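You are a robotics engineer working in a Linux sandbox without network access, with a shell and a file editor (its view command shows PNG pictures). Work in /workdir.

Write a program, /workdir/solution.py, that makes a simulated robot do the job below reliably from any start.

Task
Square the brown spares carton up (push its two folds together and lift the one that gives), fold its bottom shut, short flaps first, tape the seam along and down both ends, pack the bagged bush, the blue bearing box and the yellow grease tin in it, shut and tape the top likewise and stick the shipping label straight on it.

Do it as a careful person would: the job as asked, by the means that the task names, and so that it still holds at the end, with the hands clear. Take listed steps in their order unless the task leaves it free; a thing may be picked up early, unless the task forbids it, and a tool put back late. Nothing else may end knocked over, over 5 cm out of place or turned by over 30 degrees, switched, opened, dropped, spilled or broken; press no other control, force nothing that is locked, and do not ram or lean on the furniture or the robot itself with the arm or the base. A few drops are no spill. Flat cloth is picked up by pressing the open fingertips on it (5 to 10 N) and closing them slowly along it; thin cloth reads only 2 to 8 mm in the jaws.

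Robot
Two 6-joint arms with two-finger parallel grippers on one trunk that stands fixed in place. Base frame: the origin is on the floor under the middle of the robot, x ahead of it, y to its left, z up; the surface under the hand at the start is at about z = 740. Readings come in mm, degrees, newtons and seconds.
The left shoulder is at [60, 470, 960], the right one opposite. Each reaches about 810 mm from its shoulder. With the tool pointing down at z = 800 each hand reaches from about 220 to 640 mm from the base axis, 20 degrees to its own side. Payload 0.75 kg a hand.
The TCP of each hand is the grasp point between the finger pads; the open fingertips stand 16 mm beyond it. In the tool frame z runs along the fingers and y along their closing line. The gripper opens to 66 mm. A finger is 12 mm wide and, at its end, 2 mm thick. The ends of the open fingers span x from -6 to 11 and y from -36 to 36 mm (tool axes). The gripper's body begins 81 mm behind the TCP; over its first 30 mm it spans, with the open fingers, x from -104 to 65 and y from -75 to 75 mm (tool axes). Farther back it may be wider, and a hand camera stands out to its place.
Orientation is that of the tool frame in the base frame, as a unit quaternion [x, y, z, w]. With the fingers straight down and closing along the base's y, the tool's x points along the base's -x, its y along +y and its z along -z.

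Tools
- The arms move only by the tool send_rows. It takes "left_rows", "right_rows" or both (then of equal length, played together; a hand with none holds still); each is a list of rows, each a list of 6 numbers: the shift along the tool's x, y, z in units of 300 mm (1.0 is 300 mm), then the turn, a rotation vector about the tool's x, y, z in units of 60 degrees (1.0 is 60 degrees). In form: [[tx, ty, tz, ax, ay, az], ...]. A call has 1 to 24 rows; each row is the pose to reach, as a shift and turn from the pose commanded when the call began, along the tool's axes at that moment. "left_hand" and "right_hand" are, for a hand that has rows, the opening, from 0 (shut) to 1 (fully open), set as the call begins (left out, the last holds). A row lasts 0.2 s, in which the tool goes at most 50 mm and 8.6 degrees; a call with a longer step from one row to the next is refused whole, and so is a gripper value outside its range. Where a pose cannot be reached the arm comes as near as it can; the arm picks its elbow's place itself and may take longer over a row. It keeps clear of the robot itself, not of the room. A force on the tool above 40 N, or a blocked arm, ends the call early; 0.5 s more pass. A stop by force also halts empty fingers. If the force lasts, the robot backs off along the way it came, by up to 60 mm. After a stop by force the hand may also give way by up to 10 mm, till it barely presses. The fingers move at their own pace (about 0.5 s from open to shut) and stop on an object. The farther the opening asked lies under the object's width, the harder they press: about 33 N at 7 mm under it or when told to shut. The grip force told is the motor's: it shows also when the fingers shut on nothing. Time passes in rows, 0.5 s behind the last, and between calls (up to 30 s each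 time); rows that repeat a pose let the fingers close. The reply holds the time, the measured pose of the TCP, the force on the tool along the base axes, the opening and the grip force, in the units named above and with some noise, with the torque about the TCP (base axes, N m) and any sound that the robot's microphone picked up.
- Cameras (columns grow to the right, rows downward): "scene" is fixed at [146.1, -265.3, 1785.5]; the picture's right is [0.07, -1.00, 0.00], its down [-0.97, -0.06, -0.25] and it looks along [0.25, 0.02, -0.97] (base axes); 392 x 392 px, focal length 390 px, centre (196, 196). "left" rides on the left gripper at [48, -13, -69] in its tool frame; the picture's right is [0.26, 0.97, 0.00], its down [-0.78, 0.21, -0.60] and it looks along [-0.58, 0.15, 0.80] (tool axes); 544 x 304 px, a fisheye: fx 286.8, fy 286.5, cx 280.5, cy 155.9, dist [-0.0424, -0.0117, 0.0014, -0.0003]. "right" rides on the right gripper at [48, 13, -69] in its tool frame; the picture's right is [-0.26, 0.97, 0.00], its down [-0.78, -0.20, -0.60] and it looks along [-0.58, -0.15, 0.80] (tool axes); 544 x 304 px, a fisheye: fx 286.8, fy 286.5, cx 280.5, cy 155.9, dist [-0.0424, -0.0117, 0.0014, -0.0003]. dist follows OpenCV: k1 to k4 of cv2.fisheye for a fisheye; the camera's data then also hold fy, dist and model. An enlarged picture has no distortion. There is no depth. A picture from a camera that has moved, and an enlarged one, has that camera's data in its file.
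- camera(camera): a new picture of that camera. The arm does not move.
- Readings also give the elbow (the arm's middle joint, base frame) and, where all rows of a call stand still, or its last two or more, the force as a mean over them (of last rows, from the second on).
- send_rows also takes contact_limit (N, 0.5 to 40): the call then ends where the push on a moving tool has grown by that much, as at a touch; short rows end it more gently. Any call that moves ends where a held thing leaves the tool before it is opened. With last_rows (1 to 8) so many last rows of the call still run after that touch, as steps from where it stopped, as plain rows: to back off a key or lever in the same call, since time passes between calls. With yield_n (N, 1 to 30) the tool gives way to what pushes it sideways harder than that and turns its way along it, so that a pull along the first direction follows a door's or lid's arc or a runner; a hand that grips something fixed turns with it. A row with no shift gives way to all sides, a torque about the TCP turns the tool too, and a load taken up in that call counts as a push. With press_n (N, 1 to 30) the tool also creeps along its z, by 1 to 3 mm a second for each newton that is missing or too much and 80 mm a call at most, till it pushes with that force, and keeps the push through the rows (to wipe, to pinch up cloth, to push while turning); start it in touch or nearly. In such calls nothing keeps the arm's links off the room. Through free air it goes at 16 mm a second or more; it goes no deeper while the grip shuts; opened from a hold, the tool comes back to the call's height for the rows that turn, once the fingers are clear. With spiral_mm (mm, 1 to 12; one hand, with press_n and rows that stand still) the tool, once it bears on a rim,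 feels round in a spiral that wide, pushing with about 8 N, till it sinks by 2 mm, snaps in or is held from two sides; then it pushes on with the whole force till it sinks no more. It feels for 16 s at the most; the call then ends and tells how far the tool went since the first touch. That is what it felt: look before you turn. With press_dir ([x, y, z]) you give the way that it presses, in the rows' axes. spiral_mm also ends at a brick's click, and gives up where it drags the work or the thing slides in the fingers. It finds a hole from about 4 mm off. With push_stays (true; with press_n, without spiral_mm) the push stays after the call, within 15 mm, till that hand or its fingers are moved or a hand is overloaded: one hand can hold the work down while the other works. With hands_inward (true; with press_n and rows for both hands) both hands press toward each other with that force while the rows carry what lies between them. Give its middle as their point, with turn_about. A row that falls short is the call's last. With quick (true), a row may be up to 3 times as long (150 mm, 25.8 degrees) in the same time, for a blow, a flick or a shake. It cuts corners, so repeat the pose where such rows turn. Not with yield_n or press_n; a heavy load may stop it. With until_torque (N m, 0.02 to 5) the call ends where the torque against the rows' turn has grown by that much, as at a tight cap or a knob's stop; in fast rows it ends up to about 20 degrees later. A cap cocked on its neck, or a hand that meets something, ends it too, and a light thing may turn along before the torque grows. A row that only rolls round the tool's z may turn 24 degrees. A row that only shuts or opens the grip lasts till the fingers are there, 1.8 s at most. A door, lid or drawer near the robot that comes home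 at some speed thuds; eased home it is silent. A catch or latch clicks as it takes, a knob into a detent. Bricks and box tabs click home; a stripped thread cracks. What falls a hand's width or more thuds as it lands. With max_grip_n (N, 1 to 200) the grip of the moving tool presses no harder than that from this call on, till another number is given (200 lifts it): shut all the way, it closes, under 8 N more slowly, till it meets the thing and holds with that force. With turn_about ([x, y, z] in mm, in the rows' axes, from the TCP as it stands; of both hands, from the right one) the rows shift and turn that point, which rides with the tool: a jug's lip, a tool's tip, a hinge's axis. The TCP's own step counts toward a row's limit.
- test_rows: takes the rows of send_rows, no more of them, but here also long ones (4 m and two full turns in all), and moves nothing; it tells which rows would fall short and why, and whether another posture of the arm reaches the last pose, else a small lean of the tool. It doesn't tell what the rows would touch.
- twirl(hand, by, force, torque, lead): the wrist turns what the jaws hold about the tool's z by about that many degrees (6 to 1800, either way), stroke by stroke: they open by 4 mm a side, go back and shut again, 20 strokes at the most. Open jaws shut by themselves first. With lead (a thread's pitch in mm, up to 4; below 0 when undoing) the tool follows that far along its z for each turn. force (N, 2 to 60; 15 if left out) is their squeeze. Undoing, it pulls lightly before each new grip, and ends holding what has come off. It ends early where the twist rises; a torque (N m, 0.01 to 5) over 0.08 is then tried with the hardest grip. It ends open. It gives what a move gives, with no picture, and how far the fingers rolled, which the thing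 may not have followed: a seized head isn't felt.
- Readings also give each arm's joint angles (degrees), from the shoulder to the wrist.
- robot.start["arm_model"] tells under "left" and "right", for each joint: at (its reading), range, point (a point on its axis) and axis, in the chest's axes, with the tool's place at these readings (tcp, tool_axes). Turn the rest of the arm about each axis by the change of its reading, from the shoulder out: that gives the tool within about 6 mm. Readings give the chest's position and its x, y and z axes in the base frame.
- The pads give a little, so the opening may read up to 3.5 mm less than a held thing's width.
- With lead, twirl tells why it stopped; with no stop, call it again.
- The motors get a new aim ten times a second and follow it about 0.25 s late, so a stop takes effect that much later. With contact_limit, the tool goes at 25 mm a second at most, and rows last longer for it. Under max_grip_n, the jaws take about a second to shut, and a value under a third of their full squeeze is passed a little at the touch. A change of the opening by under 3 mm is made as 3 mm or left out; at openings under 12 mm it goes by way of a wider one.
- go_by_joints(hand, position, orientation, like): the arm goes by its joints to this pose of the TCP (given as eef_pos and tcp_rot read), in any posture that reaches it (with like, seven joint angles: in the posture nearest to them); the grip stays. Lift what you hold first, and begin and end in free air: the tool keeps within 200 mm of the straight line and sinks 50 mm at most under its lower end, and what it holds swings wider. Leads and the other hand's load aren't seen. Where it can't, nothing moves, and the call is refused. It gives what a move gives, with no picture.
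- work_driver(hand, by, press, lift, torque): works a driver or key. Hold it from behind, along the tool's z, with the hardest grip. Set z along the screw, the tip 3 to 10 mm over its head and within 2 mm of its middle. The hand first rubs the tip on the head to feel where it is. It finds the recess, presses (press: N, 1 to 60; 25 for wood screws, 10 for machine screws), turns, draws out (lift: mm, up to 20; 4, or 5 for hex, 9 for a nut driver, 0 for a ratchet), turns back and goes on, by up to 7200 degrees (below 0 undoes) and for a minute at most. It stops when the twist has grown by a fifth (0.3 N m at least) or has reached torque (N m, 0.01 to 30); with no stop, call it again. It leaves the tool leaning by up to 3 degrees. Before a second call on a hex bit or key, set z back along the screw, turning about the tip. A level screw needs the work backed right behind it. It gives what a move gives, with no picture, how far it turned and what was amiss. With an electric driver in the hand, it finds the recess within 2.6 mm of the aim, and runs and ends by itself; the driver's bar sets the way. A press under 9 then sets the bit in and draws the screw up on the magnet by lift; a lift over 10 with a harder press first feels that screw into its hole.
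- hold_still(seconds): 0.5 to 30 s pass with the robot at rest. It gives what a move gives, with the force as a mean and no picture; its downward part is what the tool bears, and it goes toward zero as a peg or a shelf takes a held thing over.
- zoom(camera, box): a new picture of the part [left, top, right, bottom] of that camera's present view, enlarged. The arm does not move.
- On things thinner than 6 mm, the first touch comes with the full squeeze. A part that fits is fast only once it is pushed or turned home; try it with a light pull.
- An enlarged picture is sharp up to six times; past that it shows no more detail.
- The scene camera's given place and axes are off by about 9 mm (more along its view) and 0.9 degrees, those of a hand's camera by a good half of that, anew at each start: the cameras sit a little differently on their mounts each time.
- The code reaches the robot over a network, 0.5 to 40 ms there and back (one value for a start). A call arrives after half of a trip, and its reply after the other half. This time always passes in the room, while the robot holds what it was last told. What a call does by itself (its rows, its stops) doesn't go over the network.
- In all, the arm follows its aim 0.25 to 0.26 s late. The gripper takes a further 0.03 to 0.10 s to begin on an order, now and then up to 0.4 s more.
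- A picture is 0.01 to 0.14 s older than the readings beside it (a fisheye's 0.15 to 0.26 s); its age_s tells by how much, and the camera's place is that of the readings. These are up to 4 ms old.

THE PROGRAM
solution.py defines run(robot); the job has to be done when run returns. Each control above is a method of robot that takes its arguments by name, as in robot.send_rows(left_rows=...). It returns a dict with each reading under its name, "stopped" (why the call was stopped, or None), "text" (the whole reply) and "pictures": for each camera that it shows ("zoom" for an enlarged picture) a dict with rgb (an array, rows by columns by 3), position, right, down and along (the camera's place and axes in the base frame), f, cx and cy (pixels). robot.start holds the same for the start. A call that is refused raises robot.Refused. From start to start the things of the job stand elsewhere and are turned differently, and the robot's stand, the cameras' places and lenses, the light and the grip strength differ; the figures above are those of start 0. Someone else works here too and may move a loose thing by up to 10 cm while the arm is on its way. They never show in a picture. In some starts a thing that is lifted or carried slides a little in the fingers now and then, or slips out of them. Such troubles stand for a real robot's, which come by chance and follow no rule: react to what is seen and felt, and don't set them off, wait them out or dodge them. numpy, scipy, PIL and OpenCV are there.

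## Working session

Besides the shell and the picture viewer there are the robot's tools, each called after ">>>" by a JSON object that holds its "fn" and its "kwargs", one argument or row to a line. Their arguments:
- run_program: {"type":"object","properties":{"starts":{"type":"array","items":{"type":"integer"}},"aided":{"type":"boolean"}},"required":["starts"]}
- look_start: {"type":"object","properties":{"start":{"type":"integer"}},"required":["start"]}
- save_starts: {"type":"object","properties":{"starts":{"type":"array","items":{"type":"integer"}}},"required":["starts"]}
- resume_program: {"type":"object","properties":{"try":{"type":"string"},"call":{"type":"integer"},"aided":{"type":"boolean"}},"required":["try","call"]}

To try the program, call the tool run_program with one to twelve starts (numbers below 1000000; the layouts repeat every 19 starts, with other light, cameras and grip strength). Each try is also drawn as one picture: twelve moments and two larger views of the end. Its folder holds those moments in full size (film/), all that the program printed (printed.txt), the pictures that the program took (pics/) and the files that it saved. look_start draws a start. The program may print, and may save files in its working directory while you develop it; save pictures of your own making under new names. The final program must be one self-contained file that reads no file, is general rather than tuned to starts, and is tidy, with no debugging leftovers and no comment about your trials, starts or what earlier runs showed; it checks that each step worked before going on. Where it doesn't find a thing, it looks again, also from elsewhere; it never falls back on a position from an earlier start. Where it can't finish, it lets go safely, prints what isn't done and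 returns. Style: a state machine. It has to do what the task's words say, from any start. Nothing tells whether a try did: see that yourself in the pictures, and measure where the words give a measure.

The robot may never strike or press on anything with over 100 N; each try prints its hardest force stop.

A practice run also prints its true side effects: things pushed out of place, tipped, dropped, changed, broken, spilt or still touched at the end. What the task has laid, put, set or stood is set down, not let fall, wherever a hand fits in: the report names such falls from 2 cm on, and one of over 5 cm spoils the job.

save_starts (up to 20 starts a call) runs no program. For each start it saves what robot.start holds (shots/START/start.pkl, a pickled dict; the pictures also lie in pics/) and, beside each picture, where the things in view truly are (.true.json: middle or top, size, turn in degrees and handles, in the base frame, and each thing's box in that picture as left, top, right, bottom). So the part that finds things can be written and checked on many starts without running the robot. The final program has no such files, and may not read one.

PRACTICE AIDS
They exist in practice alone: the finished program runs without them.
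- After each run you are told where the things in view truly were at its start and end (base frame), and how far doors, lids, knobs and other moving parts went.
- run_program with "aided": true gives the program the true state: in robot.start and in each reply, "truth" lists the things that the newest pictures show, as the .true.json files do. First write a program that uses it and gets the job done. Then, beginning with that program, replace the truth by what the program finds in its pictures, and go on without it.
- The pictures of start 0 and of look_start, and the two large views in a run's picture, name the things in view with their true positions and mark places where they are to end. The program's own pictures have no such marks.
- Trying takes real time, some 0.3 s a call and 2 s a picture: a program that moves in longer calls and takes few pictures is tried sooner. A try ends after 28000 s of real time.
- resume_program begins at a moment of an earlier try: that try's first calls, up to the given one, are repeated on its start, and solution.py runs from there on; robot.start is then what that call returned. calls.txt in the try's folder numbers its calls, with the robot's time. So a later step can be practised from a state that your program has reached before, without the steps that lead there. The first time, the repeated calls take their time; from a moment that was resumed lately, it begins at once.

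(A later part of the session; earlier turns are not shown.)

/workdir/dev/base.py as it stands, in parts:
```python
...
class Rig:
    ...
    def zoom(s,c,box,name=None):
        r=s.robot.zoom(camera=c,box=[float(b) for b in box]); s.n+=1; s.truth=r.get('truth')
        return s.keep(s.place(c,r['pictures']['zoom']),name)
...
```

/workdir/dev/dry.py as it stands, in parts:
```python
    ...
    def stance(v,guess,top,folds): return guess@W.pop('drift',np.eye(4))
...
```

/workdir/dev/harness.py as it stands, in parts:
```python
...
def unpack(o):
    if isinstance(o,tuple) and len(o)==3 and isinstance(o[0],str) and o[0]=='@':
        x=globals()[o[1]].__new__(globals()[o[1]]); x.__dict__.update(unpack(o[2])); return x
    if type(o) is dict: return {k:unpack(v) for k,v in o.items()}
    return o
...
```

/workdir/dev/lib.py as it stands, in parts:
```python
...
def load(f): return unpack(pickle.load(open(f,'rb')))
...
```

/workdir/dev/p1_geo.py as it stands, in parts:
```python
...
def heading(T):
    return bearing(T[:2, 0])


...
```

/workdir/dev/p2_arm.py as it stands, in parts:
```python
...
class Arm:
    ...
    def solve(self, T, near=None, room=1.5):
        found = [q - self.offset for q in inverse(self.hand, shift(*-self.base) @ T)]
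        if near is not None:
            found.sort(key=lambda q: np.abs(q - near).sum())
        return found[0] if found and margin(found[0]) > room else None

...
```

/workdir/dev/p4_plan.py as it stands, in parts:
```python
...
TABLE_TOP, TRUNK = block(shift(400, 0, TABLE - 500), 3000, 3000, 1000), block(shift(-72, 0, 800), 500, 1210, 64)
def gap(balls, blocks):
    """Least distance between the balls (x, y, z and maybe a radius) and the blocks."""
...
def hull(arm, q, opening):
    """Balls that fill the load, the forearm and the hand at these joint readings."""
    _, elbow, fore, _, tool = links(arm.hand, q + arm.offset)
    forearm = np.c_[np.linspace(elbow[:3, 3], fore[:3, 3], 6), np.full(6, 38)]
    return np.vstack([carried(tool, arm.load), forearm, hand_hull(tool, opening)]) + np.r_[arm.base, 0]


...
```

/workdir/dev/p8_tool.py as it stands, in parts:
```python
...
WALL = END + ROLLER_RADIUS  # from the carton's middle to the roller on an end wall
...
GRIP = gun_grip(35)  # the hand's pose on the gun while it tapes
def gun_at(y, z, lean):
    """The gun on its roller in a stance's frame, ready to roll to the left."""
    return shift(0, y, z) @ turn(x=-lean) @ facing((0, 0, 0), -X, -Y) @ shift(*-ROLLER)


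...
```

```bash
cd /workdir; cat dev/p4_plan.py; cat dev/p7_act.py
```

```text
# ---------------------------------------------------------------- keeping clear of things

HULL = V(*[(x, y, -96, 14) for x in (7, -7) for y in (63, -63)], [0, 28, -97, 23], [0, -28, -97, 23], [0, 0, -135, 32], [0, 0, -168, 33], [0, 0, -200, 38],
         [-70, 0, -135, 24], [-40, 0, -135, 20], [48, 0, -75, 20],
         *[(-92, y, z, 13) for y in (10, -10) for z in (-117, -153)])  # the hand as balls: x, y, z, radius
PARK = {'left': shift(280, 470, 1050) @ DOWN, 'right': shift(170, -720, 1050) @ DOWN}


def block(pose, *size):
    """An obstacle about this pose: a box by its three sizes, or a drum by its width and height."""
    return inv(pose), V(*size) / 2


TABLE_TOP, TRUNK = block(shift(400, 0, TABLE - 500), 3000, 3000, 1000), block(shift(-72, 0, 800), 500, 1210, 64)


def gap(balls, blocks):
    """Least distance between the balls (x, y, z and maybe a radius) and the blocks."""
    least = np.inf
    for frame, half in blocks:
        p = np.abs(apply(frame, balls[:, :3]))
        p = (p if len(half) == 3 else np.c_[norm(p[:, :2], axis=1), p[:, 2]]) - half
        least = min(least, (norm(np.maximum(p, 0), axis=1) + np.minimum(p.max(1), 0) - balls[:, 3:].sum(1)).min())
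    return least


def apart(some, others):
    return (norm(some[:, None, :3] - others[:, :3], axis=2) - some[:, None, 3] - others[:, 3]).min()


def carried(pose, balls):
    return np.c_[apply(pose, balls[:, :3]), balls[:, 3:]]


def skin(quads, step=30):
    """Points all over the quads, as balls of no size."""
    rows = [np.linspace(a + (d - a) * t, b + (c - b) * t, int(norm(b - a) / step) + 2)
            for a, b, c, d in quads for t in np.linspace(0, 1, int(norm(d - a) / step) + 2)]
    return np.pad(np.vstack(rows), ((0, 0), (0, 1)))


def hand_hull(tool, opening=66):
    """Balls that fill the hand; the last four are its fingertips."""
    fingers = [(2, side * (opening / 2 + radius * 0.6), z, radius)
               for z, radius in ((-58, 19), (-32, 14), (-10, 9), (8, 6)) for side in (1, -1)]
    return carried(tool, np.vstack([HULL, fingers]))


def hull(arm, q, opening):
    """Balls that fill the load, the forearm and the hand at these joint readings."""
    _, elbow, fore, _, tool = links(arm.hand, q + arm.offset)
    forearm = np.c_[np.linspace(elbow[:3, 3], fore[:3, 3], 6), np.full(6, 38)]
    return np.vstack([carried(tool, arm.load), forearm, hand_hull(tool, opening)]) + np.r_[arm.base, 0]


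def dense(way, step=35, swing=10):
    out = [way[0]]
    for A, B in zip(way, way[1:]):
        leg = local(A, B)
        count = int(max(norm(leg[:3]) / step, norm(leg[3:]) / swing)) + 1
        out += [A @ small(leg * j / count) for j in range(1, count + 1)]
    return out


def rate(arm, way, blocks, opening=66, start=None):
    """How awkward the way is in the arm's best posture for it, and the joints at its start."""
    way, best = dense(way), (np.inf, None)
    for first in [q - arm.offset for q in inverse(arm.hand, shift(*-arm.base) @ way[0])] if start is None else [start]:
        path = [first]
        for T in way:
            path.append(arm.solve(T, path[-1], 4))
            if path[-1] is None:
                break
        else:
            path = np.array(path[1:])
            balls = np.array([hull(arm, q, opening) for q in path])
            room = min(gap(balls.reshape(-1, 4), [TRUNK, *blocks]), gap(balls[:, len(arm.load):-4].reshape(-1, 4), [TABLE_TOP]))
            jolt = np.abs(np.diff(path, axis=0)).max(initial=0)
            cost = (2 * jolt + 2 * max(0, 25 - np.abs(path[:, 4]).min()) + max(0, 20 - min(map(margin, path)))
                    + 2 * max(0, 32 - path[:, 2].min()) + 0.05 * np.abs(path[:, 3:]).mean(0).sum() + 4 * max(0, 20 - room))
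            if room > 0 and jolt < 60 and cost < best[0]:
                best = cost, path[0]
    return best


def best_of(arm, make, options, blocks, opening=66, dislike=lambda *option: 0):
    """Of the ways make(*option), the least awkward: its cost, its option and the joints at its start."""
    rated = [(rate(arm, make(*option), blocks, opening), option) for option in options]
    return min(((cost + dislike(*option), option, q) for (cost, q), option in rated), key=lambda entry: entry[0])


def choose(arm, make, *terms):
    cost, option, q = best_of(arm, make, *terms)
    expect(q is not None, f'the {arm.hand} arm finds no clear way to do it')
    say('CHOSE', arm.hand, make.__qualname__.replace('.<locals>', ''), V(*option), round(cost), q.round())  # DEV
    return option, q


def choose_both(rig, make, options, blocks):
    """The least awkward ways make(hand, *option) on which the shut hands keep apart; the joints at their starts."""
    rated = [[(*rate(rig.arm[hand], way, blocks, 0), way) for way in (make(hand, *option) for option in options[hand])]
             for hand in HANDS]
    best = np.inf, None
    for left, right in itertools.product(*rated):
        room = min(apart(hand_hull(A, 0), hand_hull(right[2][min(i, len(right[2]) - 1)], 0)) for i, A in enumerate(left[2]))
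        cost = left[0] + right[0] + 3 * max(0, 20 - room)
        if room > 3 and cost < best[0]:
            best = cost, (left, right)
    expect(best[1], 'the arms find no clear way to do it')
    say('CHOSE both', round(best[0]), *[(r.index(e) if 0 else round(e[0]), e[1].round()) for r, e in zip(rated, best[1])])  # DEV
    return ({hand: entry[i] for hand, entry in zip(HANDS, best[1])} for i in (2, 1))


def parked(arm):
    return arm.solve(PARK[arm.hand], V(0, 0, 90, 0, 90, 0))


def travel(rig, hand, q, blocks):
    """Go through free air to the joint readings q, by way of higher places where needed."""
    arm, other = rig.arm[hand], rig.arm[HANDS[hand == 'left']]
    other = hull(other, other.read, rig.width(other.hand))

    def room(a, b):
        balls = np.vstack([hull(arm, a + (b - a) * t, rig.width(hand))
                           for t in np.linspace(0, 1, int(np.abs(b - a).max() / 8) + 3)[1:-1]])
        return min(gap(balls, [TABLE_TOP, TRUNK, *blocks]), apart(balls, other))

    def raised(p, by):
        return V(p[0], max(p[1] - by, -60), *p[2:])

    here, park = arm.goal, parked(arm)
    if np.abs(q - here).max() < 1:
        return
    routes = [[q]] + [[raised(p, by), q] for by in (15, 30) for p in (here, q)]
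    routes += [[raised(here, by), raised(q, by), q] for by in (15, 30, 45)] + [[park, q], [raised(here, 30), park, raised(q, 30), q]]
    best = None
    for route in routes:
        least = min(room(a, b) for a, b in zip([here] + route, route))
        if best is None or least > best[0] + 3:
            best = least, route
        if least > 20:
            break
    if best[0] < 15: say('TRAVEL', hand, 'room', round(best[0]), len(best[1]))  # DEV
    expect(best[0] > 0, f'the {hand} arm finds no clear way there')
    for p in best[1]:
        rig.jump(hand, p)


def withdraw(rig, hand, by=70):
    """Take the hand off whatever it touches."""
    here = rig.aim(hand)
    for T in (shift(z=by) @ here @ shift(z=-20), shift(z=by / 2) @ here @ shift(z=-by / 2), here @ shift(z=-by)):
        with suppress(Trouble):
            return rig.move({hand: T}, step=15, push={hand: NO_PUSH})


def aimed(hand, T, target, distance):
    """The pose T, shifted so that the hand's camera has the target in clear view at this distance."""
    return shift(*target - apply(T, LENS[hand][:3, 3] + SIGHT[hand] * distance)) @ T


def look_from(rig, hand, target, directions, distance, blocks):
    """A picture of the target from the hand's camera, along one of the directions."""
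    def make(roll, *direction):
        return [aimed(hand, facing((0, 0, 0), direction, V(cos(roll), sin(roll), 0)) @ inv(facing((0, 0, 0), SIGHT[hand], Y)), target, distance)]

    _, q = choose(rig.arm[hand], make, [(roll, *d) for roll in range(0, 360, 30) for d in directions], blocks)
    travel(rig, hand, q, blocks)
    rig.grip({hand: 66}, 2)
    return rig.see(hand)


# ---------------------------------------------------------------- squaring the carton
# The flat carton's frame lies on the table under its front wall's middle. Its folds are at y = 120 and y = -290.

SIDE = {'left': 1, 'right': -1}
LEFT_FOLD, RIGHT_FOLD = LENGTH / 2, -LENGTH / 2 - WIDTH
FOLD_FINGER = V(-5.4, 0, 5)  # where the right hand's fingers meet their fold
ELBOW_ROOM = 14.0  # the least gap between a loose thing and the work
OVERBEND = 135.0  # the corner angle from which the carton springs back to square


def tips_at(point, along, closing):
    """The pose whose fingertips have their middle at the point."""
    return facing(point, along, closing) @ shift(-3, 0, -16)


def flat_frame(place):
    return level(*place[:2], TABLE, place[2])


def tube_block(place, angle):
    low, high = -LENGTH / 2 - WIDTH * max(cos(angle), 0), LENGTH / 2 - WIDTH * min(cos(angle), 0)
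    height = WIDTH * sin(angle) + 2 * CARD
    return block(flat_frame(place) @ shift(0, (low + high) / 2, height / 2), 2 * OPEN_END, high - low + 2 * CARD, height)


def stop_at(flat, y, z, lean=24):
    """The left fingertips as a stop for the left fold."""
    return flat @ shift(0, y, z) @ turn(x=-lean) @ turn(z=-90) @ DOWN @ shift(2, 0, -16)


def pusher_at(flat, y, z, lean=0):
    """The right fingers against the right fold."""
    return flat @ shift(0, y, z) @ turn(x=lean) @ turn(z=90) @ DOWN @ shift(*-FOLD_FINGER)


def pusher_on_arc(flat, angle):
    """The right fingers against the right fold of the carton that is open by this angle."""
    return pusher_at(flat, -LENGTH / 2 - WIDTH * cos(angle), WIDTH * sin(angle) + 2 * CARD,
                     np.interp(angle, [40, 80, 110, OVERBEND], [0, -25, -25, -30]))


def squaring_ways(flat, slide):
    """Each hand's way in outline, where the half open carton is slid this far to the right."""
    pushed, slid = flat @ shift(y=8), flat @ shift(y=8 - slide)
    return {'left': [stop_at(flat, LEFT_FOLD + 25, 140), stop_at(flat, LEFT_FOLD + 5, 12), stop_at(pushed, LEFT_FOLD, 8),
                     stop_at(slid, LEFT_FOLD, 8, 35), stop_at(slid, LEFT_FOLD, 11, 50), stop_at(slid, LEFT_FOLD + 70, 90, 50)],
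            'right': [pusher_at(flat, RIGHT_FOLD - 25, 180), pusher_at(flat, RIGHT_FOLD - 12, 14), pusher_on_arc(pushed, 45),
                      *(pusher_on_arc(slid, angle) for angle in (45, 80, 110, OVERBEND))]}


def squaring_sweep(place, slide):
    """Balls that fill the room which carton and hands take in the squaring."""
    flat, slid = flat_frame(place), flat_frame(place) @ shift(y=8 - slide)
    frames = [(flat, FLAT), (flat @ shift(y=8), 45), (slid, 45), (slid, 90), (slid, OVERBEND)]
    ways = squaring_ways(flat, slide)
    return np.vstack([carried(frame @ TUBES[angle][0], TUBES[angle][1]) for frame, angle in frames]
                     + [hand_hull(T, 36) for T in ways['left'][1:5] + ways['right'][1:2]])


TUBES = {angle: (shift(z=-TABLE) @ lying(0, 0, 0, angle), skin(panels(angle).reshape(4, 2, 3, 4, 3)[:, 1].reshape(-1, 4, 3), 45))
         for angle in (FLAT, 45, 90, OVERBEND)}


def drag_sweep(place, goal):
    pose, points = TUBES[FLAT]
    return np.vstack([carried(flat_frame(place + (goal - place) * t) @ pose, points) for t in (0.2, 0.4, 0.6, 0.8)])


def plan_squaring(rig, place, table, blocks, loose):
    """Where the flat carton has to be dragged for the squaring, and how far it is then slid when half open.

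    The loose things (each with a price and its blocks) can be moved out of the way."""
    blocks, pose, points = [TRUNK, *blocks], *TUBES[FLAT]
    at_first = min(gap(carried(flat_frame(place) @ pose, points), blocks), 15)
    options = []
    for goal in [place] + [V(*goal) for goal in itertools.product(range(300, 441, 15), range(-265, -39, 15), {0, 10, place[2]})]:
        flat = flat_frame(goal)
        if (norm((apply(flat, Y * LEFT_FOLD) - SHOULDER['left'])[:2]) < 655 and inside(table, carried(flat @ pose, points)).min() > -25
                and gap(drag_sweep(place, goal), blocks) > at_first - 5):
            effort = 40 * (goal is not place) + norm(goal[:2] - place[:2]) / 3 + 15 * (abs(goal[2] - place[2]) > 3) + abs(goal[2] - place[2])
            options += [(effort + slide / 4, goal, slide) for slide in (0, 45, 90, 135)]
    best = np.inf, None
    for cost, goal, slide in sorted(options, key=lambda option: option[0]):
        if cost > best[0] - 28:
            break
        sweep = squaring_sweep(goal, slide)
        room = gap(sweep, blocks)
        cost += 3 * max(0, 25 - room) + sum(price for price, parts in loose if gap(sweep, parts) < ELBOW_ROOM)
        if room > 6 and cost < best[0] - 28:
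            cost += sum(rate(rig.arm[hand], way, blocks, 36)[0] for hand, way in squaring_ways(flat_frame(goal), slide).items()) / 2
            if cost < best[0]:
                best = cost, (goal, slide)
                note = round(room), round(cost)  # DEV
    expect(best[1], 'there is no room to square the carton')
    say('PLAN', place, '->', *best[1], 'room, cost', note)  # DEV
    return best[1]


def drag_flat(rig, place, goal, blocks):
    """Press the right fingertips on the flat carton and draw it to the goal; to turn it, the left ones help."""
    start, end = flat_frame(place), flat_frame(place + (goal - place) * 1.08)
    options = {'right': [(0, -WIDTH / 2, lean, 0) for lean in (0, 20)]}
    if abs(goal[2] - place[2]) > 3:
        options = {'left': itertools.product((0, -70), (75, 25), (30, 42, 54), (-65,)), 'right': [(0, -190, lean, 0) for lean in (0, 20)]}

    def make(x, y, lean, toward, flip):
        tips = shift(x, y) @ turn(z=toward) @ tips_at(Z * (12 + 5 * sin(lean)), V(sin(lean), 0, -cos(lean)), flip * Y)
        return [shift(z=z) @ frame @ tips for frame, z in ((start, 80), (start, 15), (start, 0), (end, 0), (end, 20), (end, 80))]

    ways = {}
    for hand in options:
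        option, q = choose(rig.arm[hand], make, [(*option, flip) for option in options[hand] for flip in (1, -1)], blocks)
        ways[hand] = make(*option)
        travel(rig, hand, q, blocks)
    rig.move({hand: way[1] for hand, way in ways.items()}, grip=dict.fromkeys(ways, 66))
    rig.move({hand: way[2] for hand, way in ways.items()}, step=6)
    rig.stay(ways, push=dict.fromkeys(ways, -8 * Z))
    rig.move({hand: [way[3]] * 3 for hand, way in ways.items()}, step=8, swing=2)
    show(rig, 'dragged', ways)  # DEV
    rig.move({hand: way[4] for hand, way in ways.items()}, step=8, push=dict.fromkeys(ways, NO_PUSH))
    rig.move({hand: way[5] for hand, way in ways.items()})


def pop_open(rig, flat):
    """Push the flat carton's folds together and lift the right one; returns its frame as the fingers felt it."""
    def corner(hand):
        return apply(inv(flat) @ rig.pose(hand), V(-2, 0, 16) if hand == 'left' else FOLD_FINGER)

    def together(force, down):
        return {hand: flat[:3, :3] @ V(0, -SIDE[hand] * force, -down[i]) for i, hand in enumerate(HANDS)}

    rig.move({'left': stop_at(flat, LEFT_FOLD + 5, 14), 'right': pusher_at(flat, RIGHT_FOLD - 12, 24)}, step=25, grip=dict.fromkeys(HANDS, 36))
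< truncated lines 307-330 >
...       travel(rig, hand, choose(rig.arm[hand], lambda: way, [()], blocks, 36)[1], blocks + [tube_block(place, angle)])

    def toward(force, down=0):
        return flat[:3, :3] @ V(0, force, -down)

    def arc(first, last):
        return [pusher_on_arc(flat, a) for a in np.linspace(first, last, int(abs(last - first) / 7) + 2)[1:]]

    if angle < 15:
        flat, angle = pop_open(rig, flat), 25
        rig.move({'left': [rig.aim('left')] * 2, 'right': pusher_on_arc(flat, angle)}, push={'left': toward(-5, 6), 'right': toward(5, 1)})
    else:
        low = shift(z=-20) @ pusher_on_arc(flat, angle)
        rig.move({'left': stop_at(flat, LEFT_FOLD + 8, 10), 'right': shift(*toward(-30)) @ low}, step=20, grip=dict.fromkeys(HANDS, 36))
        rig.move({'left': stop_at(flat, LEFT_FOLD, 6), 'right': low}, step=8)
    middle = max(angle, 45)
    rig.move({'left': stop_at(flat, LEFT_FOLD, 6), 'right': arc(angle, middle)}, step=15, push={'left': toward(-2), 'right': toward(2)})
    flat = flat @ shift(y=-slide)
    rig.move({'left': stop_at(flat, LEFT_FOLD, 8, 35), 'right': pusher_on_arc(flat, middle)}, step=12)
    rig.move({'left': stop_at(flat, LEFT_FOLD, 11, 50), 'right': pusher_on_arc(flat, max(middle, 65))}, step=12, push={'left': toward(-3), 'right': toward(3)})
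    rig.move({'right': arc(max(middle, 65), 98)}, step=15, push={'right': toward(3, 2)})
    rig.stay(['right'], push={'right': toward(3, 9)})
    show(rig, '98')  # DEV
    rig.move({'left': stop_at(flat, LEFT_FOLD + 70, 90, 50)}, step=20, push={'left': NO_PUSH})
    travel(rig, 'left', parked(rig.arm['left']), blocks + [tube_block(V(*flat[:2, 3], place[2]), 98)])
    show(rig, 'alone', ['right'])  # DEV
    rig.move({'right': arc(98, OVERBEND)}, step=15, push={'right': toward(1, 5)})
    show(rig, '135', ['right'])  # DEV
    rig.stay(['right'], 6, push={'right': toward(14, 24)})
    show(rig, 'pressed', ['right'])  # DEV
    rig.stay(['right'], push={'right': toward(1, 3)})
    rig.move({'right': arc(OVERBEND, 45)}, step=12, push={'right': NO_PUSH})
    return V(*flat[:2, 3], place[2])


# ---------------------------------------------------------------- handling the squared carton

# x, y and yaw of stances at which the left hand reaches the far flap and the right one the seam's left end; the best first
STANCES = [(355, -185, 29), (370, -185, 30), (350, -205, 27), (338, -195, 26), (385, -185, 31), (375, -165, 32), (365, -215, 31),
           (335, -200, 23), (400, -180, 32), (322, -200, 23), (325, -215, 21)]
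STANDING_UP, TURNING_OVER = ((OPEN_END, BACK, BACK), 90, (0, 30)), ((BACK, OPEN_END, SHUT_END), 180, (0, -30))  # see plan_turn
TURNING_JAWS = {'left': 0, 'right': 50}
TAG = {}  # DEV


def carton_block(stance, height):
    return block(stance @ shift(z=height / 2), 2 * BACK, 2 * END, height)


def open_carton(stance, height):
    """The walls with their upright flaps, as obstacles."""
    middle = stance @ shift(z=height / 2)
    return [block(middle @ shift(*side * V(x, y)), *size, height) for side in (1, -1)
            for x, y, size in (((WIDTH + CARD) / 2, 0, (CARD, LENGTH)), (0, (LENGTH + CARD) / 2, (WIDTH, CARD)))]


def work_room(stance):
    """Points that fill the room which the work at the standing carton takes on the table."""
    return grid(stance @ shift(z=20), 2 * BACK + 30, 2 * END + 110, 20).reshape(-1, 3)


def plan_stance(rig, table, blocks):
    """Where the carton should stand, so that it has room and the hands can turn it."""
    best = np.inf, None
    for rank, (x, y, yaw) in enumerate(STANCES):
        stance = level(x, y, TABLE, yaw)
        points = grid(stance @ shift(z=50), 2 * BACK, 2 * END, 11).reshape(-1, 3)
        cost = (3 * rank + 3 * max(0, 30 - gap(points, [TRUNK, *blocks])) + 3 * max(0, 15 - gap(work_room(stance), blocks))
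                + 1.5 * max(0, 10 - inside(table, points).min()))
        for start, turning in ((level(x - 15, y - 50), STANDING_UP), (stance, TURNING_OVER)):
            if cost < best[0]:
                cost += sum(entry[0] - 25 for entry in plan_turn(rig, start, stance, *turning, blocks).values()) / 2
        if cost < best[0]:
            best = cost, stance
    expect(best[1] is not None, 'there is no room to stand the carton up')
    say('STANCE plan', best[1][:2, 3], round(heading(best[1])), round(best[0]))  # DEV
    return best[1]


def plan_turn(rig, start, end, extents, angle, spot, blocks):
    """For each hand the cost, the way and its first joints, to turn the carton about its length from one stance to another.

    The right hand's two fingertips turn it; the left hand's shut fingers roll along as its bearing.
    At the start the carton reaches this far back, down and up from its walls' middle;
    the hands take it at the spot, given as x and z from that middle."""
    back, down, up = extents
    points = skin(box_faces((-back, -END, -down), (back, END, up)))
    shares, swing = np.linspace(0, 1, max(int(abs(angle) / 15), 3) + 1), wrap(heading(end) - heading(start))
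    frames = []
    for t in shares:
        T = level(*start[:2, 3] * (1 - t) + end[:2, 3] * t, 0, heading(start) + swing * t) @ turn(y=angle * t)
        T[2, 3] = TABLE - carried(T, points)[:, 2].min()
        frames.append(T)
    lifts = [next((lift for lift in range(20, 110, 10) if gap(carried(shift(z=lift) @ T, points), [TRUNK, *blocks]) > 12), 20) for T in frames]
    lifts = np.maximum(ndimage.maximum_filter1d(lifts, 3) - 10, np.maximum(lifts, 20 + 10 * sin(180 * shares)))
    frames, shares = frames[:1] + [shift(z=lift) @ T for lift, T in zip(lifts, frames)] + frames[-1:], np.r_[0, shares, 1]

    def whole(hand, way):
        before, after = (shift(*frames[i][:3, 1] * SIDE[hand] * 25) @ way[i] for i in (0, -1))
        return [shift(z=70) @ before, before] + way + [after, shift(z=70) @ after]

    def bearing_way(lean, aside, roll):
        hand = turn(z=heading(start) + swing / 2 + aside) @ facing((0, 0, -2), V(0, -cos(lean), -sin(lean)), X)
        return whole('left', [shift(*apply(T, V(spot[0], END + 3 * sin(lean), spot[1]))) @ hand @ turn(z=roll - angle * t) @ shift(-3, 0, -16)
                              for T, t in zip(frames, shares)])

    def turning_way(roll, first, last, flip):
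        leans = first + (last - first) * shares
        return whole('right', [T @ tips_at(V(spot[0], -END - 5 * abs(sin(lean)), spot[1]),
                                           Y * cos(lean) - V(sin(roll), 0, cos(roll)) * sin(lean), flip * V(cos(roll), 0, -sin(roll)))
                               for T, lean in zip(frames, leans)])

    if angle > 135:
        turnings = [(roll, first, -last, flip) for roll in (0, -15, 15) for first, last in ((15, 25), (25, 30), (28, 36)) for flip in (1, -1)]
    else:
        turnings = [(roll - angle / 2, lean, lean, flip) for roll in (15, 0, -15, -28) for lean in (15, 23, 30) for flip in (1, -1)]
    plan = {}
    for hand, make, options in (('left', bearing_way, itertools.product((22, 30), (0, -15), range(0, 360, 45))), ('right', turning_way, turnings)):
        cost, option, q = best_of(rig.arm[hand], make, options, blocks, TURNING_JAWS[hand])
        plan[hand] = cost, make(*option), q
        TAG[hand] = option  # DEV
    return plan


def turn_carton(rig, start, end, extents, angle, spot, blocks):
    """Squeeze the carton by its end walls, turn it as planned and set it down."""
    plan, (back, down, up) = plan_turn(rig, start, end, extents, angle, spot, blocks), extents
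    expect(all(q is not None for _, _, q in plan.values()), 'the arms find no clear way to turn the carton')
    say('CHOSE turn', *[(round(c), TAG[h], q.round()) for h, (c, w, q) in plan.items()])  # DEV
    ways = {hand: way for hand, (_, way, _) in plan.items()}
    rig.grip(TURNING_JAWS, 2)
    for hand in HANDS:
        travel(rig, hand, plan[hand][2], blocks + [block(start @ shift(z=(down + up) / 2), 2 * back, 2 * END, down + up)])

    def squeeze(stance, force):
        return {hand: -SIDE[hand] * force * stance[:3, 1] for hand in HANDS}

    rig.move({hand: ways[hand][1] for hand in HANDS})
    rig.move({hand: ways[hand][2] for hand in HANDS}, step=8)
    rig.stay(HANDS, 4, push=squeeze(start, 14))
    show(rig, 'squeeze')  # DEV
    span = sum(SIDE[hand] * (rig.pose(hand) - rig.aim(hand))[:3, 3] @ start[:3, 1] for hand in HANDS)
    expect(abs(span) < 16, 'the hands do not feel the carton between them')
    rig.move({hand: ways[hand][3:-3] for hand in HANDS}, step=16, swing=4.5, push=squeeze(end, 14))
    show(rig, 'turned')  # DEV
    rig.move({hand: shift(z=-2) @ ways[hand][-3] for hand in HANDS}, step=6)
    rig.stay(HANDS, 2, push=squeeze(end, 0))
    rig.move({hand: ways[hand][-2:] for hand in HANDS}, step=20)


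# ---------------------------------------------------------------- the flaps
# top is the height of the carton's upper face once its flaps are shut.

def short_flap(side, top, fold, radius):
    """A point on a short flap's outer face, and the way into that face."""
    normal = V(0, side * cos(fold), sin(fold))
    return V(0, side * (LENGTH / 2 - radius * sin(fold)), top - 2 * CARD + radius * cos(fold)) + CARD * normal, -normal


def long_flap(side, top, fold, radius):
    """A point on a long flap's outer face, and the way into that face."""
    normal = V(side * cos(fold), 0, sin(fold))
    return V(side * (WIDTH / 2 - radius * sin(fold)), 0, top - CARD + radius * cos(fold)) + CARD * normal, -normal


def upright_flaps(stance, top):
    return [block(stance @ shift(side * (WIDTH + CARD) / 2, 0, top - CARD + FLAP / 2), CARD, LENGTH - 6, FLAP) for side in (1, -1)]


def fold_short_flaps(rig, stance, top, blocks):
    """Lay both short flaps over at once, so that their pushes cancel."""
    ways = {}
    rig.grip(dict.fromkeys(HANDS, 30), 2)
    for hand, side in SIDE.items():
        def make(lean, flip):
            points = [short_flap(side, top, fold, 70 - fold / 20)[0] + V(0, side * 5 * cos(fold), 5 * sin(lean) * sin(fold))
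                      for fold in (-15, 10, 30, 50, 70, 90)]
            way = [stance @ tips_at(point, V(0, -side * sin(lean), -cos(lean)), flip * side * X) for point in points]
            return [shift(z=50) @ way[0]] + way + way[-2:1:-1] + [shift(*stance[:3, 1] * side * 30 + Z * 70) @ way[2]]

        option, q = choose(rig.arm[hand], make, [(30, 1), (40, 1), (50, 1), (15, -1), (25, -1), (35, -1)], blocks, 30)
        ways[hand] = make(*option)
        travel(rig, hand, q, blocks + [carton_block(stance, top + FLAP)])

    def push(fold, force):
        return {hand: force * stance[:3, :3] @ short_flap(side, top, fold, 0)[1] for hand, side in SIDE.items()}

    rig.move({hand: ways[hand][1] for hand in HANDS})
    rig.move({hand: ways[hand][2] for hand in HANDS}, step=12, push=push(10, 3))
    rig.move({hand: ways[hand][3:7] for hand in HANDS}, step=13, push=push(90, 4.5))
    show(rig, 'shorts')  # DEV
    rig.move({hand: ways[hand][7:] for hand in HANDS}, step=30, push=push(0, 0))


def crease_short_flap(rig, stance, top, side, blocks):
    """Pinch a short flap against its wall with the right hand, so that it springs back only to level."""
    def pose(inner, opening, flip):
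        return stance @ tips_at(V(0, inner[1] + side * (opening / 2 + 1), inner[2]), -Z, flip * Y)

    def make(flip):
        points = [short_flap(side, top, fold, 54)[0] for fold in (35, 50, 70, 90)]
        way = [pose(point, 66, flip) for point in [points[0] + 35 * Z] + points[1:]]
        way += [pose(V(0, side * (END + room - opening - 1), top - 2 * CARD - depth), opening, flip)
                for opening, room, depth in ((66, 4, 15), (48, 3, 26), (30, 1, 28), (11, 0, 28))]
        return way + [way[-2], shift(z=140) @ way[-2]]

    option, q = choose(rig.arm['right'], make, [(1,), (-1,)], blocks)
    way = make(*option)
    travel(rig, 'right', q, blocks + [carton_block(stance, top + 33)] + upright_flaps(stance, top))
    rig.grip({'right': 66}, 2)
    rig.move({'right': way[1:5]}, step=10, push={'right': -5 * Z})
    show(rig, 'down', ['right'])  # DEV
    for T, opening, force in zip(way[5:8], (48, 30, 0), (5, 2, 0)):
        with suppress(Trouble):  # a flap that gives in the jaws counts as a lost load
            rig.move({'right': T}, step=6, grip={'right': opening}, push={'right': -force * Z})
    if rig.width('right') > 12:
        rig.grip({'right': 0})
    show(rig, 'pinch', ['right'])  # DEV
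    pinched = rig.width('right')
    rig.move({'right': way[8:]}, step=20, grip={'right': 40})
    expect(4.5 < pinched < 13, 'the short flap was not pinched to its wall')


def fold_long_flaps(rig, stance, top, blocks):
    """Lay both long flaps over at once; the left hand ends holding both down."""
    def make(hand, lean):
        side = SIDE[hand]
        points = [long_flap(side, top, fold, radius)[0] + V(side * out, 30 - side * 20, 3 * sin(fold)) for fold, radius, out in
                  ((-12, 78, 8), (10, 70, 8), (30, 62, 4), (50, 62, 2), (70, 63, 1), (90, 64, 0))]
        points.insert(0, points[0] + V(0, side * 20, 55))
        if hand == 'left':
            points += points[5:2:-1] + [V(x, y, top + z) for x, y, z in ((50, 70, 95), (14, 85, 80), (14, 85, 30), (0, 85, 3))]
        return [stance @ tips_at(point, V(0, -side * sin(lean), -cos(lean)), side * X) for point in points]

    ways, joints = choose_both(rig, make, {'left': [(43,), (48,), (55,)], 'right': [(48,), (55,)]}, blocks)
    rig.grip(dict.fromkeys(HANDS, 0), 2)
    for hand in HANDS:
        travel(rig, hand, joints[hand], blocks + [carton_block(stance, top + FLAP)])

    rig.move({hand: ways[hand][1] for hand in HANDS})
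    extra = np.zeros(2)  # force that each soft arm needs besides, to keep up
    for i, fold in enumerate((10, 30, 50, 70, 90), 2):
        into = {hand: stance[:3, :3] @ long_flap(side, top, fold, 0)[1] for hand, side in SIDE.items()}
        for _ in range(3):
            rig.move({hand: ways[hand][i] for hand in HANDS}, step=12,
                     push={hand: (5 + fold / 30 + more) * into[hand] - 5 * cos(fold) * Z for hand, more in zip(HANDS, extra)})
            lag = V(*[(rig.aim(hand) - rig.pose(hand))[:3, 3] @ into[hand] for hand in HANDS])
            say('   long', fold, 'lag', lag, 'extra', extra, *[apply(inv(stance) @ rig.pose(h), V(3, 0, 16)) - top * Z for h in HANDS])  # DEV
            extra = np.clip(extra + lag / 6, -1, 6)
            if lag.max() < 6:
                break
        expect(lag.max() < 14, 'a long flap does not go down')
    show(rig, 'longs')  # DEV
    rig.move({'left': ways['left'][7:12]}, step=25, push={'left': NO_PUSH})
    rig.move({'left': ways['left'][11:12] * 2 + ways['left'][12:]}, step=12, grip={'left': 66})
    rig.stay(['left'], push={'left': -12 * Z})
    rig.move({'right': shift(*stance[:3, :3] @ V(-50, -50, 80)) @ rig.aim('right')}, push={'right': NO_PUSH})
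    show(rig, 'hold')  # DEV
    expect(abs(rig.pose('left')[2, 3] - rig.aim('left')[2, 3]) < 9, 'the long flaps do not lie flat')
```

View /workdir/runs/065_start14/film/10_716s.png

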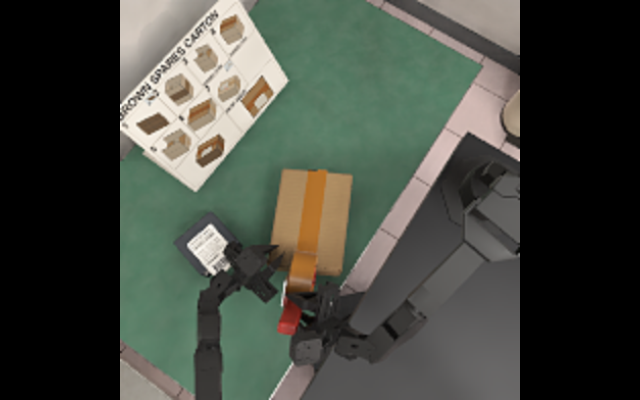

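```bash
cd /workdir; cat dev/harness.py 2>/dev/null | head -150; ls dev
```

```text
# ================= DEV HARNESS
import pickle, base64, traceback, time
np.set_printoptions(precision=1, suppress=True, linewidth=250)
LOG=open('log.txt','w')
def say(*a): print(*a,file=LOG,flush=True)
class Spy:
    def __init__(s,robot,n=0): s.r=robot; s.n=n; s.start=robot.start; s.Refused=robot.Refused; s.truth={t['name']:t for t in robot.start.get('truth') or []}; s.fresh=[]; s.t=0
    def __getattr__(s,k):
        f=getattr(s.r,k)
        def call(**kw):
            s.n+=1
            r=f(**kw); s.t=r.get('t',s.t); s.text=r.get('text')
            if r.get('truth'): s.fresh=r['truth']; s.truth.update({t['name']:t for t in r['truth']})
            if r.get('stopped'): say('  STOP #%d'%s.n,r['stopped'][:160])
            for key in r:
                if 'sound' in key and r[key]: say('  SOUND #%d'%s.n,r[key])
            return r
        return call
def pack(o):
    if type(o).__name__ in('Arm','View','Rig','Job'): return ('@',type(o).__name__,pack(o.__dict__))
    if type(o) is dict: return {k:pack(v) for k,v in o.items() if k not in('robot','image','masks')}
    return o
def unpack(o):
    if isinstance(o,tuple) and len(o)==3 and isinstance(o[0],str) and o[0]=='@':
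        x=globals()[o[1]].__new__(globals()[o[1]]); x.__dict__.update(unpack(o[2])); return x
    if type(o) is dict: return {k:unpack(v) for k,v in o.items()}
    return o
def save(job,name):
    g=job.rig; job.t=g.robot.t; p=pack(job); p[2]['rig'][2]['scene_given']=dict(g.scene_given,rgb=None)
    pickle.dump((g.robot.n,p,name),open('ck_%03d_%s.pkl'%(g.robot.n,name),'wb'))
def begin(robot):
    global Rig
    real=Rig
    if CK: Rig=lambda robot: None
    job=Job(Spy(robot)); state='survey'; Rig=real
    if CK:
        sig=lambda r: V(*r['left_eef_pos'],*r['right_eef_pos'],*r['left_joint angles'],*r['right_joint angles'],*V(*r['left_force']),*V(*r['right_force']))
        here=sig(robot.start)
        n,p,state=min((pickle.loads(base64.b64decode(c)) for c in CK),key=lambda c:norm(sig(c[1][2]['rig'][2]['reading'])-here)+1000*(abs(c[1][2].get('t',robot.start['t'])-robot.start['t'])>3))
        fresh=job.__dict__; job=unpack(p); job.__dict__={**fresh,**job.__dict__}
        g=job.rig; far=norm(sig(g.reading)-here); g.robot=Spy(robot,n); g.note(robot.start); say('resumed',state,n,round(far,1))
    elif CACHE:
        g=job.rig; here=V(*robot.start['left_eef_pos'],*robot.start['right_eef_pos'])
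        for sig,S,arms,sm,place in pickle.loads(base64.b64decode(KNOWN)):
            if norm(sig-here)<1:
                for h in HANDS: g.arm[h].offset,g.arm[h].mount,g.arm[h].base=arms[h]
                g.scene_mount=sm; job.calibrated=True
    return job,state
def show(g,tag='',hands=HANDS):
    for h in hands:
        P,A=g.pose(h),g.aim(h)
        say(f'#{g.robot.n} {tag} {h[0]} p',P[:3,3].round().astype(int),'e',P[:3,3]-A[:3,3],'F',g.force(h).round().astype(int),'w',g.width(h),'q',g.arm[h].read.round().astype(int))
def keep(v,name):
    if PICS: cv2.imwrite(name+'.png',v.rgb[:,:,::-1]); pickle.dump(pack(v),open(name+'.pkl','wb'))
    return v
def tr(g,tag=''):
    out=[]
    for t in sorted(g.robot.fresh,key=lambda t:t['name']):
        n=t['name'].replace('brown spares ','').replace('carton ','')
        if 'now' in t and abs(t['now'])>2.5: out.append(''.join(w[0] for w in n.split())+f"={t['now']:.0f}")
        elif n in('carton',) or 'tape' in n: out.append(f"{n[-6:]}@{V(*t['centre']).astype(int)} y{t.get('yaw')} t{t.get('tilt')}")
    if out: say('   TRUTH',tag,' '.join(out))
def pic(g,name,p=(340,-170,900),size=520):
    if not PICS: return
    v=g.look(V(*p),size); v.truth=g.robot.fresh; keep(v,name); tr(g,name)
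def walls(g): pass
def check_stance(job):
    g=job.rig; t={t['name']:t for t in g.robot.fresh}.get('brown spares carton')
    if t:
        S=level(*t['centre'][:2],TABLE,t['yaw']+90)@shift(86.85*(1 if job.top>150 else -1))
        say('   stance err',local(S,job.stance)[[0,1,5]]); tr(g)
def check_item(job,name):
    t={t['name']:t for t in job.rig.robot.fresh}.get(name); P=job.items[name]
    say('   ITEM',name[:6],P[:2,3].round(),*(['err',P[:2,3]-t['centre'][:2],round(wrap(heading(P)-t['yaw'],90))*(name==BOX),'z',t['foot_top_z'],'tilt',t['tilt']] if t else []))
def check_gun(job):
    t={t['name']:t for t in job.rig.robot.fresh}.get('red tape gun')
    say('   GUN',job.gun[:2,3].round(),round(heading(job.gun)),*(['err',local(level(*t['centre'],t['yaw'])@shift(38,10),job.gun)[[0,1,5]]] if t else []))
def check_label(job,frame):
    t={t['name']:t for t in job.rig.robot.fresh}.get('shipping label')
    if t: say('   LABEL true',apply(inv(frame),t['centre']),round(wrap(t['yaw']-heading(frame),90)),t['tilt'],t['foot_top_z'])
def inhand(g,H):
    if not PICS: return
    G=g.pose('right')@inv(H); g.look(G[:3,3],400)
    for t in g.robot.fresh:
        if 'gun' in t['name']:
            a=apply(inv(G),V(*t['centre']))-V(-38,-10,0); b=apply(inv(G),V(*t['handles'][0]))-V(-131.4,-27,0)
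            say('   INHAND mid',a,'handle',b,'roller~',a+(a-b)*1.5,'w',g.width('right'),g.reading['right_grasp_force'])
STOP_AT=None; CACHE=True; PICS=True
def run(robot):
    job,name=begin(robot); state=getattr(job,name); g=job.rig
    visits=Counter()
    while state and visits[state]<VISITS:
        visits[state]+=1
        save(job,state.__name__); say('==',state.__name__,'#%d'%g.robot.n,'t',round(g.robot.t))
        if STOP_AT and STOP_AT(job,state.__name__): break
        try: state=state()
        except Trouble as trouble:
            say('TROUBLE',state.__name__,trouble,'|',' < '.join('%s:%d'%(f.name,f.lineno) for f in traceback.extract_tb(trouble.__traceback__)[:0:-1]))
            try: state=job.recover(state,trouble)
            except Exception: say(traceback.format_exc()); print('EXC'); break
        except Exception: say(traceback.format_exc()); print('EXC'); break
        if state and state.__name__=='survey' and job.calibrated:
            pickle.dump((V(*robot.start['left_eef_pos'],*robot.start['right_eef_pos']),{h:(a.offset,a.mount,a.base) for h,a in g.arm.items()},g.scene_mount,job.place),open('cal.pkl','wb'))
    left=[step for step in STEPS if step not in job.done]; say('END t',round(g.robot.t),'calls',g.robot.n,left,dict(job.troubles))
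    print('Not done: '+'; '.join(left) if left else 'Done.')
_see,_look=Rig.see,Rig.look
def _keep(g,v,tag):
    if PICS and hasattr(g.robot,'fresh'): v.truth=g.robot.fresh; keep(v,'v%03d%s'%(g.robot.n,tag))
    return v
Rig.see=lambda g,c: _keep(g,_see(g,c),c[0])
Rig.look=lambda g,p,s: _keep(g,_look(g,p,s),'z')
base.py
cache.py
dry.py
drypatch.py
e1.py
e10.py
e11.py
e12.py
e13.py
e14.py
e15.py
e16.py
e17.py
e18.py
e19.py
e2.py
e20.py
e21.py
e22.py
e23.py
e24.py
e25.py
e26.py
e3.py
e4.py
e5.py
e6.py
e7.py
e8.py
e9.py
first.py
harness.py
lay.py
layouts.pkl
layouts.py
lib.py
mk.sh
mont.py
old
p1_geo.py
p2_arm.py
p3_see.py
p4_plan.py
p5_cal.py
p6_find.py
p7_act.py
p8_tool.py
p9_job.py
rep.sh
stscan.py
t1.py
t10.py
t11.py
t2.py
t3.py
t4.py
t5.py
t6.py
t7.py
t8.py
t9.py
vis.py
```

```bash
cd /workdir; cat dev/lib.py; cat > tmp/a1.py <<'E'
exec(open('/workdir/dev/lib.py').read())
n,p,st=pickle.load(open('runs/065_start14/ck_383_tape.pkl','rb')); job=unpack(p); g=job.rig; arm=g.arm['right']
print(job.stance[:3,3],heading(job.stance),job.top, job.work[:3,3], heading(job.work))
q=arm.read
pts=[(-WALL-30,-60,-35),(-WALL,-4,-35),(-WALL,14,-25),(-124,19,0),(-115,19,10),(10,10,18),(60,10,30),(105,10,50),(121,10,57),(139,-14,62),(133,-60,62),(149,-60,37),(153,-55,22),(171,-55,45),(187,-55,55),(182,-38,50),(177,-20,45),(177,15,38),(177,50,30),(0,70,15)]
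for y,z,l in pts:
    T=job.stance@gun_at(y,job.top+z,l)@GRIP
    q=arm.solve(T,q); b=hull(arm,q,22)
    gaps=[gap(b[i:i+1],[TRUNK]) for i in range(len(b))]
    i=int(np.argmin(gaps))
    print((y,z,l),T[:3,3].round(),q.round(),round(min(gaps)),i,b[i].round(), 'table',round(gap(b,[TABLE_TOP])))
n,p,st=pickle.load(open('runs/065_start14/ck_424_check_tape.pkl','rb')); job=unpack(p); print(job.rig.reading)
E
python3 tmp/a1.py
```

```text
import glob,pickle,json,time,os,sys
for f in sorted(glob.glob('/workdir/dev/p[0-9]_*.py')): exec(compile(open(f).read(),f,'exec'))
np.set_printoptions(precision=1, suppress=True, linewidth=200)
say=print
h_=open('/workdir/dev/harness.py').read(); exec(h_[h_.index('def pack'):h_.index('def save')])
def load(f): return unpack(pickle.load(open(f,'rb')))
def truth(s):
    T={}
    for c in ('left','right','scene'): T.update({t['name']:t for t in json.load(open(f'/workdir/shots/{s}/pics/000_{c}.true.json'))['things']})
    return T
def trueplace(T):
    for n,off in (('left wall',V(0,35)),('back wall',V(0,-170))):
        t=T.get('brown spares carton '+n)
        if t:
            yaw=bearing(-V(*t['axis'])); return V(*(V(*t['centre'][:2])-turn(z=yaw)[:2,:2]@off),yaw)
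def ortho(v,z,x0,x1,y0,y1,k=3,T=np.eye(4)):
    xs=np.arange(x0,x1,1/k); ys=np.arange(y1,y0,-1/k)
    P=np.stack([*np.meshgrid(xs,ys),np.full((len(ys),len(xs)),z)],-1)
    u=v.project(apply(T,P)).astype(np.float32)-0.5
    im=cv2.remap(v.rgb[:,:,::-1],u[...,0],u[...,1],cv2.INTER_CUBIC).copy()
    for x in range(int(np.ceil(x0/20))*20,x1,20):
        cv2.line(im,(int((x-x0)*k),0),(int((x-x0)*k),8),(255,255,255)); cv2.putText(im,str(x),(int((x-x0)*k)-10,20),0,0.33,(255,255,255))
        for y in range(int(np.ceil(y0/20))*20,y1,20):
            cv2.circle(im,(int((x-x0)*k),int((y1-y)*k)),1,(255,255,255),-1)
    for y in range(int(np.ceil(y0/20))*20,y1,20): cv2.putText(im,str(y),(0,int((y1-y)*k)+4),0,0.33,(255,255,255))
    return im
def why(arm,way,blocks,opening=66):
    way=dense(way); out=[]
    for first in inverse(arm.hand,way[0]):
        path=[first]
        for i,T in enumerate(way):
            q=arm.solve(T,path[-1],-90)
            if q is None: out.append('reach@%d/%d'%(i,len(way))); break
            path.append(q)
        else:
            path=np.array(path[1:]); G=np.array([[gap(hull(arm,q,opening)[len(arm.load):-4],[TABLE_TOP])]+[gap(hull(arm,q,opening),[b]) for b in [TRUNK]+blocks] for q in path]); i,j=np.unravel_index(G.argmin(),G.shape)
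            m=np.minimum(path-LIMITS[:,0],LIMITS[:,1]-path); a,b=np.unravel_index(m.argmin(),m.shape)
            out.append('room %.0f(b%d@%d/%d) jolt %.0f@%d marg %.0f(q%d@%d) q5 %.0f q3 %.0f'%(G.min(),j,i,len(way),np.abs(np.diff(path,axis=0)).max(initial=0),np.abs(np.diff(path,axis=0)).max(1,initial=0).argmax() if len(path)>1 else 0,m.min(),b+1,a,np.abs(path[:,4]).min(),path[:,2].min()))
    return ' | '.join(out) or 'reach@0'
[ 380.5 -182.   740. ] 26.0834780159079 109.0 [ 385. -185.  740.] 31.0
(-165.7, -60, -35) [ 520. -441.  914.] [-17.  18. 119.  87.  52. -88.] 246 18 [ 401. -572. 1008.   38.] table 24
(-135.7, -4, -35) [ 506. -414.  970.] [-13.   8. 120.  83.  50. -77.] 241 1 [ 448. -320.  850.   30.] table 80
(-135.7, 14, -25) [ 496. -393. 1009.] [ -7.  -2. 121.  75.  42. -71.] 242 1 [ 448. -319.  871.   30.] table 101
(-124, 19, 0) [ 459. -318. 1044.] [ 17. -14. 125.  26.  16. -29.] 237 1 [ 440. -304.  882.   30.] table 112
(-115, 19, 10) [ 442. -282. 1047.] [ 30. -15. 125. -33.  17.  27.] 232 1 [ 435. -294.  884.   30.] table 114
(10, 10, 18) [ 376. -148. 1037.] [ 61.  -3. 115. -65.  42.  67.] 176 1 [ 379. -179.  876.   30.] table 106
(60, 10, 30) [ 338.  -70. 1028.] [ 74.  11. 101. -67.  60.  65.] 153 1 [ 356. -131.  877.   30.] table 107
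(105, 10, 50) [294.  19. 997.] [ 84.  34.  76. -70.  79.  52.] 131 1 [333. -85. 877.  30.] table 107
(121, 10, 57) [280.  48. 983.] [ 86.  43.  65. -72.  85.  46.] 111 10 [173.  80. 957.  14.] table 107
(139, -14, 62) [268.  73. 947.] [ 88.  54.  54. -73.  88.  41.] 68 10 [161. 103. 914.  14.] table 82
(133, -60, 62) [270.  68. 901.] [ 88.  57.  57. -74.  86.  47.] 22 10 [164.  97. 868.  14.] table 36
(149, -60, 37) [290.  28. 949.] [ 83.  35.  81. -68.  70.  67.] 95 0 [309. -35. 908.  56.] table 37
(153, -55, 22) [308.  -8. 970.] [ 79.  23.  95. -67.  58.  78.] 108 1 [316. -50. 811.  30.] table 41
(171, -55, 45) [271.  67. 942.] [ 87.  46.  64. -68.  79.  57.] 82 0 [292.  -0. 910.  56.] table 42
(187, -55, 55) [253. 103. 922.] [ 89.  62.  40. -70.  89.  42.] 53 10 [145. 136. 899.  14.] table 42
(182, -38, 50) [260.  88. 949.] [ 88.  53.  51. -68.  85.  48.] 83 0 [282.  18. 924.  56.] table 59
(177, -20, 45) [268.  73. 977.] [ 87.  45.  59. -67.  82.  51.] 95 1 [302. -22. 847.  30.] table 77
(177, 15, 38) [ 276.   56. 1023.] [ 85.  36.  64. -64.  79.  53.] 105 1 [303. -24. 882.  30.] table 112
(177, 50, 30) [ 286.   35. 1068.] [ 83.  27.  69. -60.  75.  54.] 122 1 [304. -26. 917.  30.] table 147
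(0, 70, 15) [ 384. -165. 1098.] [ 57.  -9. 110. -52.  44.  51.] 201 1 [ 384. -189.  936.   30.] table 166
{'left_eef_pos': [284.1, 473.8, 1052.5], 'left_tcp_rot': [0.004, 1.0, 0.022, 0.006], 'left_force': [2.0, -0.3, 0.5], 'left_torque': [-0.02, -0.11, -0.03], 'left_grip_width': 19.8, 'left_grasp_force': 0.1, 'left_joint angles': [1.3, -26.1, 0.0, 116.8, -2.5, 88.6, 0.8], 'left_elbow': [-17.9, 471.9, 1256.0], 'right_eef_pos': [171.9, -722.3, 1040.8], 'right_tcp_rot': [0.003, 1.0, 0.01, 0.014], 'right_force': [1.2, -2.8, 1.3], 'right_torque': [-0.03, 0.04, -0.04], 'right_grip_width': 33.9, 'right_grasp_force': 0.1, 'right_joint angles': [-67.5, -15.3, 0.0, 110.0, 1.9, 85.7, -67.3], 'right_elbow': [52.0, -450.1, 1265.1], 'left_mean force': [0.05, 0.25, -0.19], 'right_mean force': [0.04, 4.49, -3.58], "right joints allow a turn about the tool's z of": [240.0, -100.0], "left joints allow a turn about the tool's z of": [80.0, -260.0]}
```

```bash
cd /workdir; cat > solution.py <<'E'
import cv2
def run(robot):
    print(robot.start['text'][:1500])
    for c in ('left','right','scene'):
        r=robot.camera(camera=c); cv2.imwrite(c+'.png',r['pictures'][c]['rgb'][:,:,::-1])
    for t in r.get('truth') or []:
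        if 'gun' in t['name'] or t['name'].endswith('carton'): print(t)
    r=robot.zoom(camera='scene',box=[40,170,200,330]); cv2.imwrite('z.png',r['pictures']['zoom']['rgb'][:,:,::-1])
E
```

```text
(no output)
```

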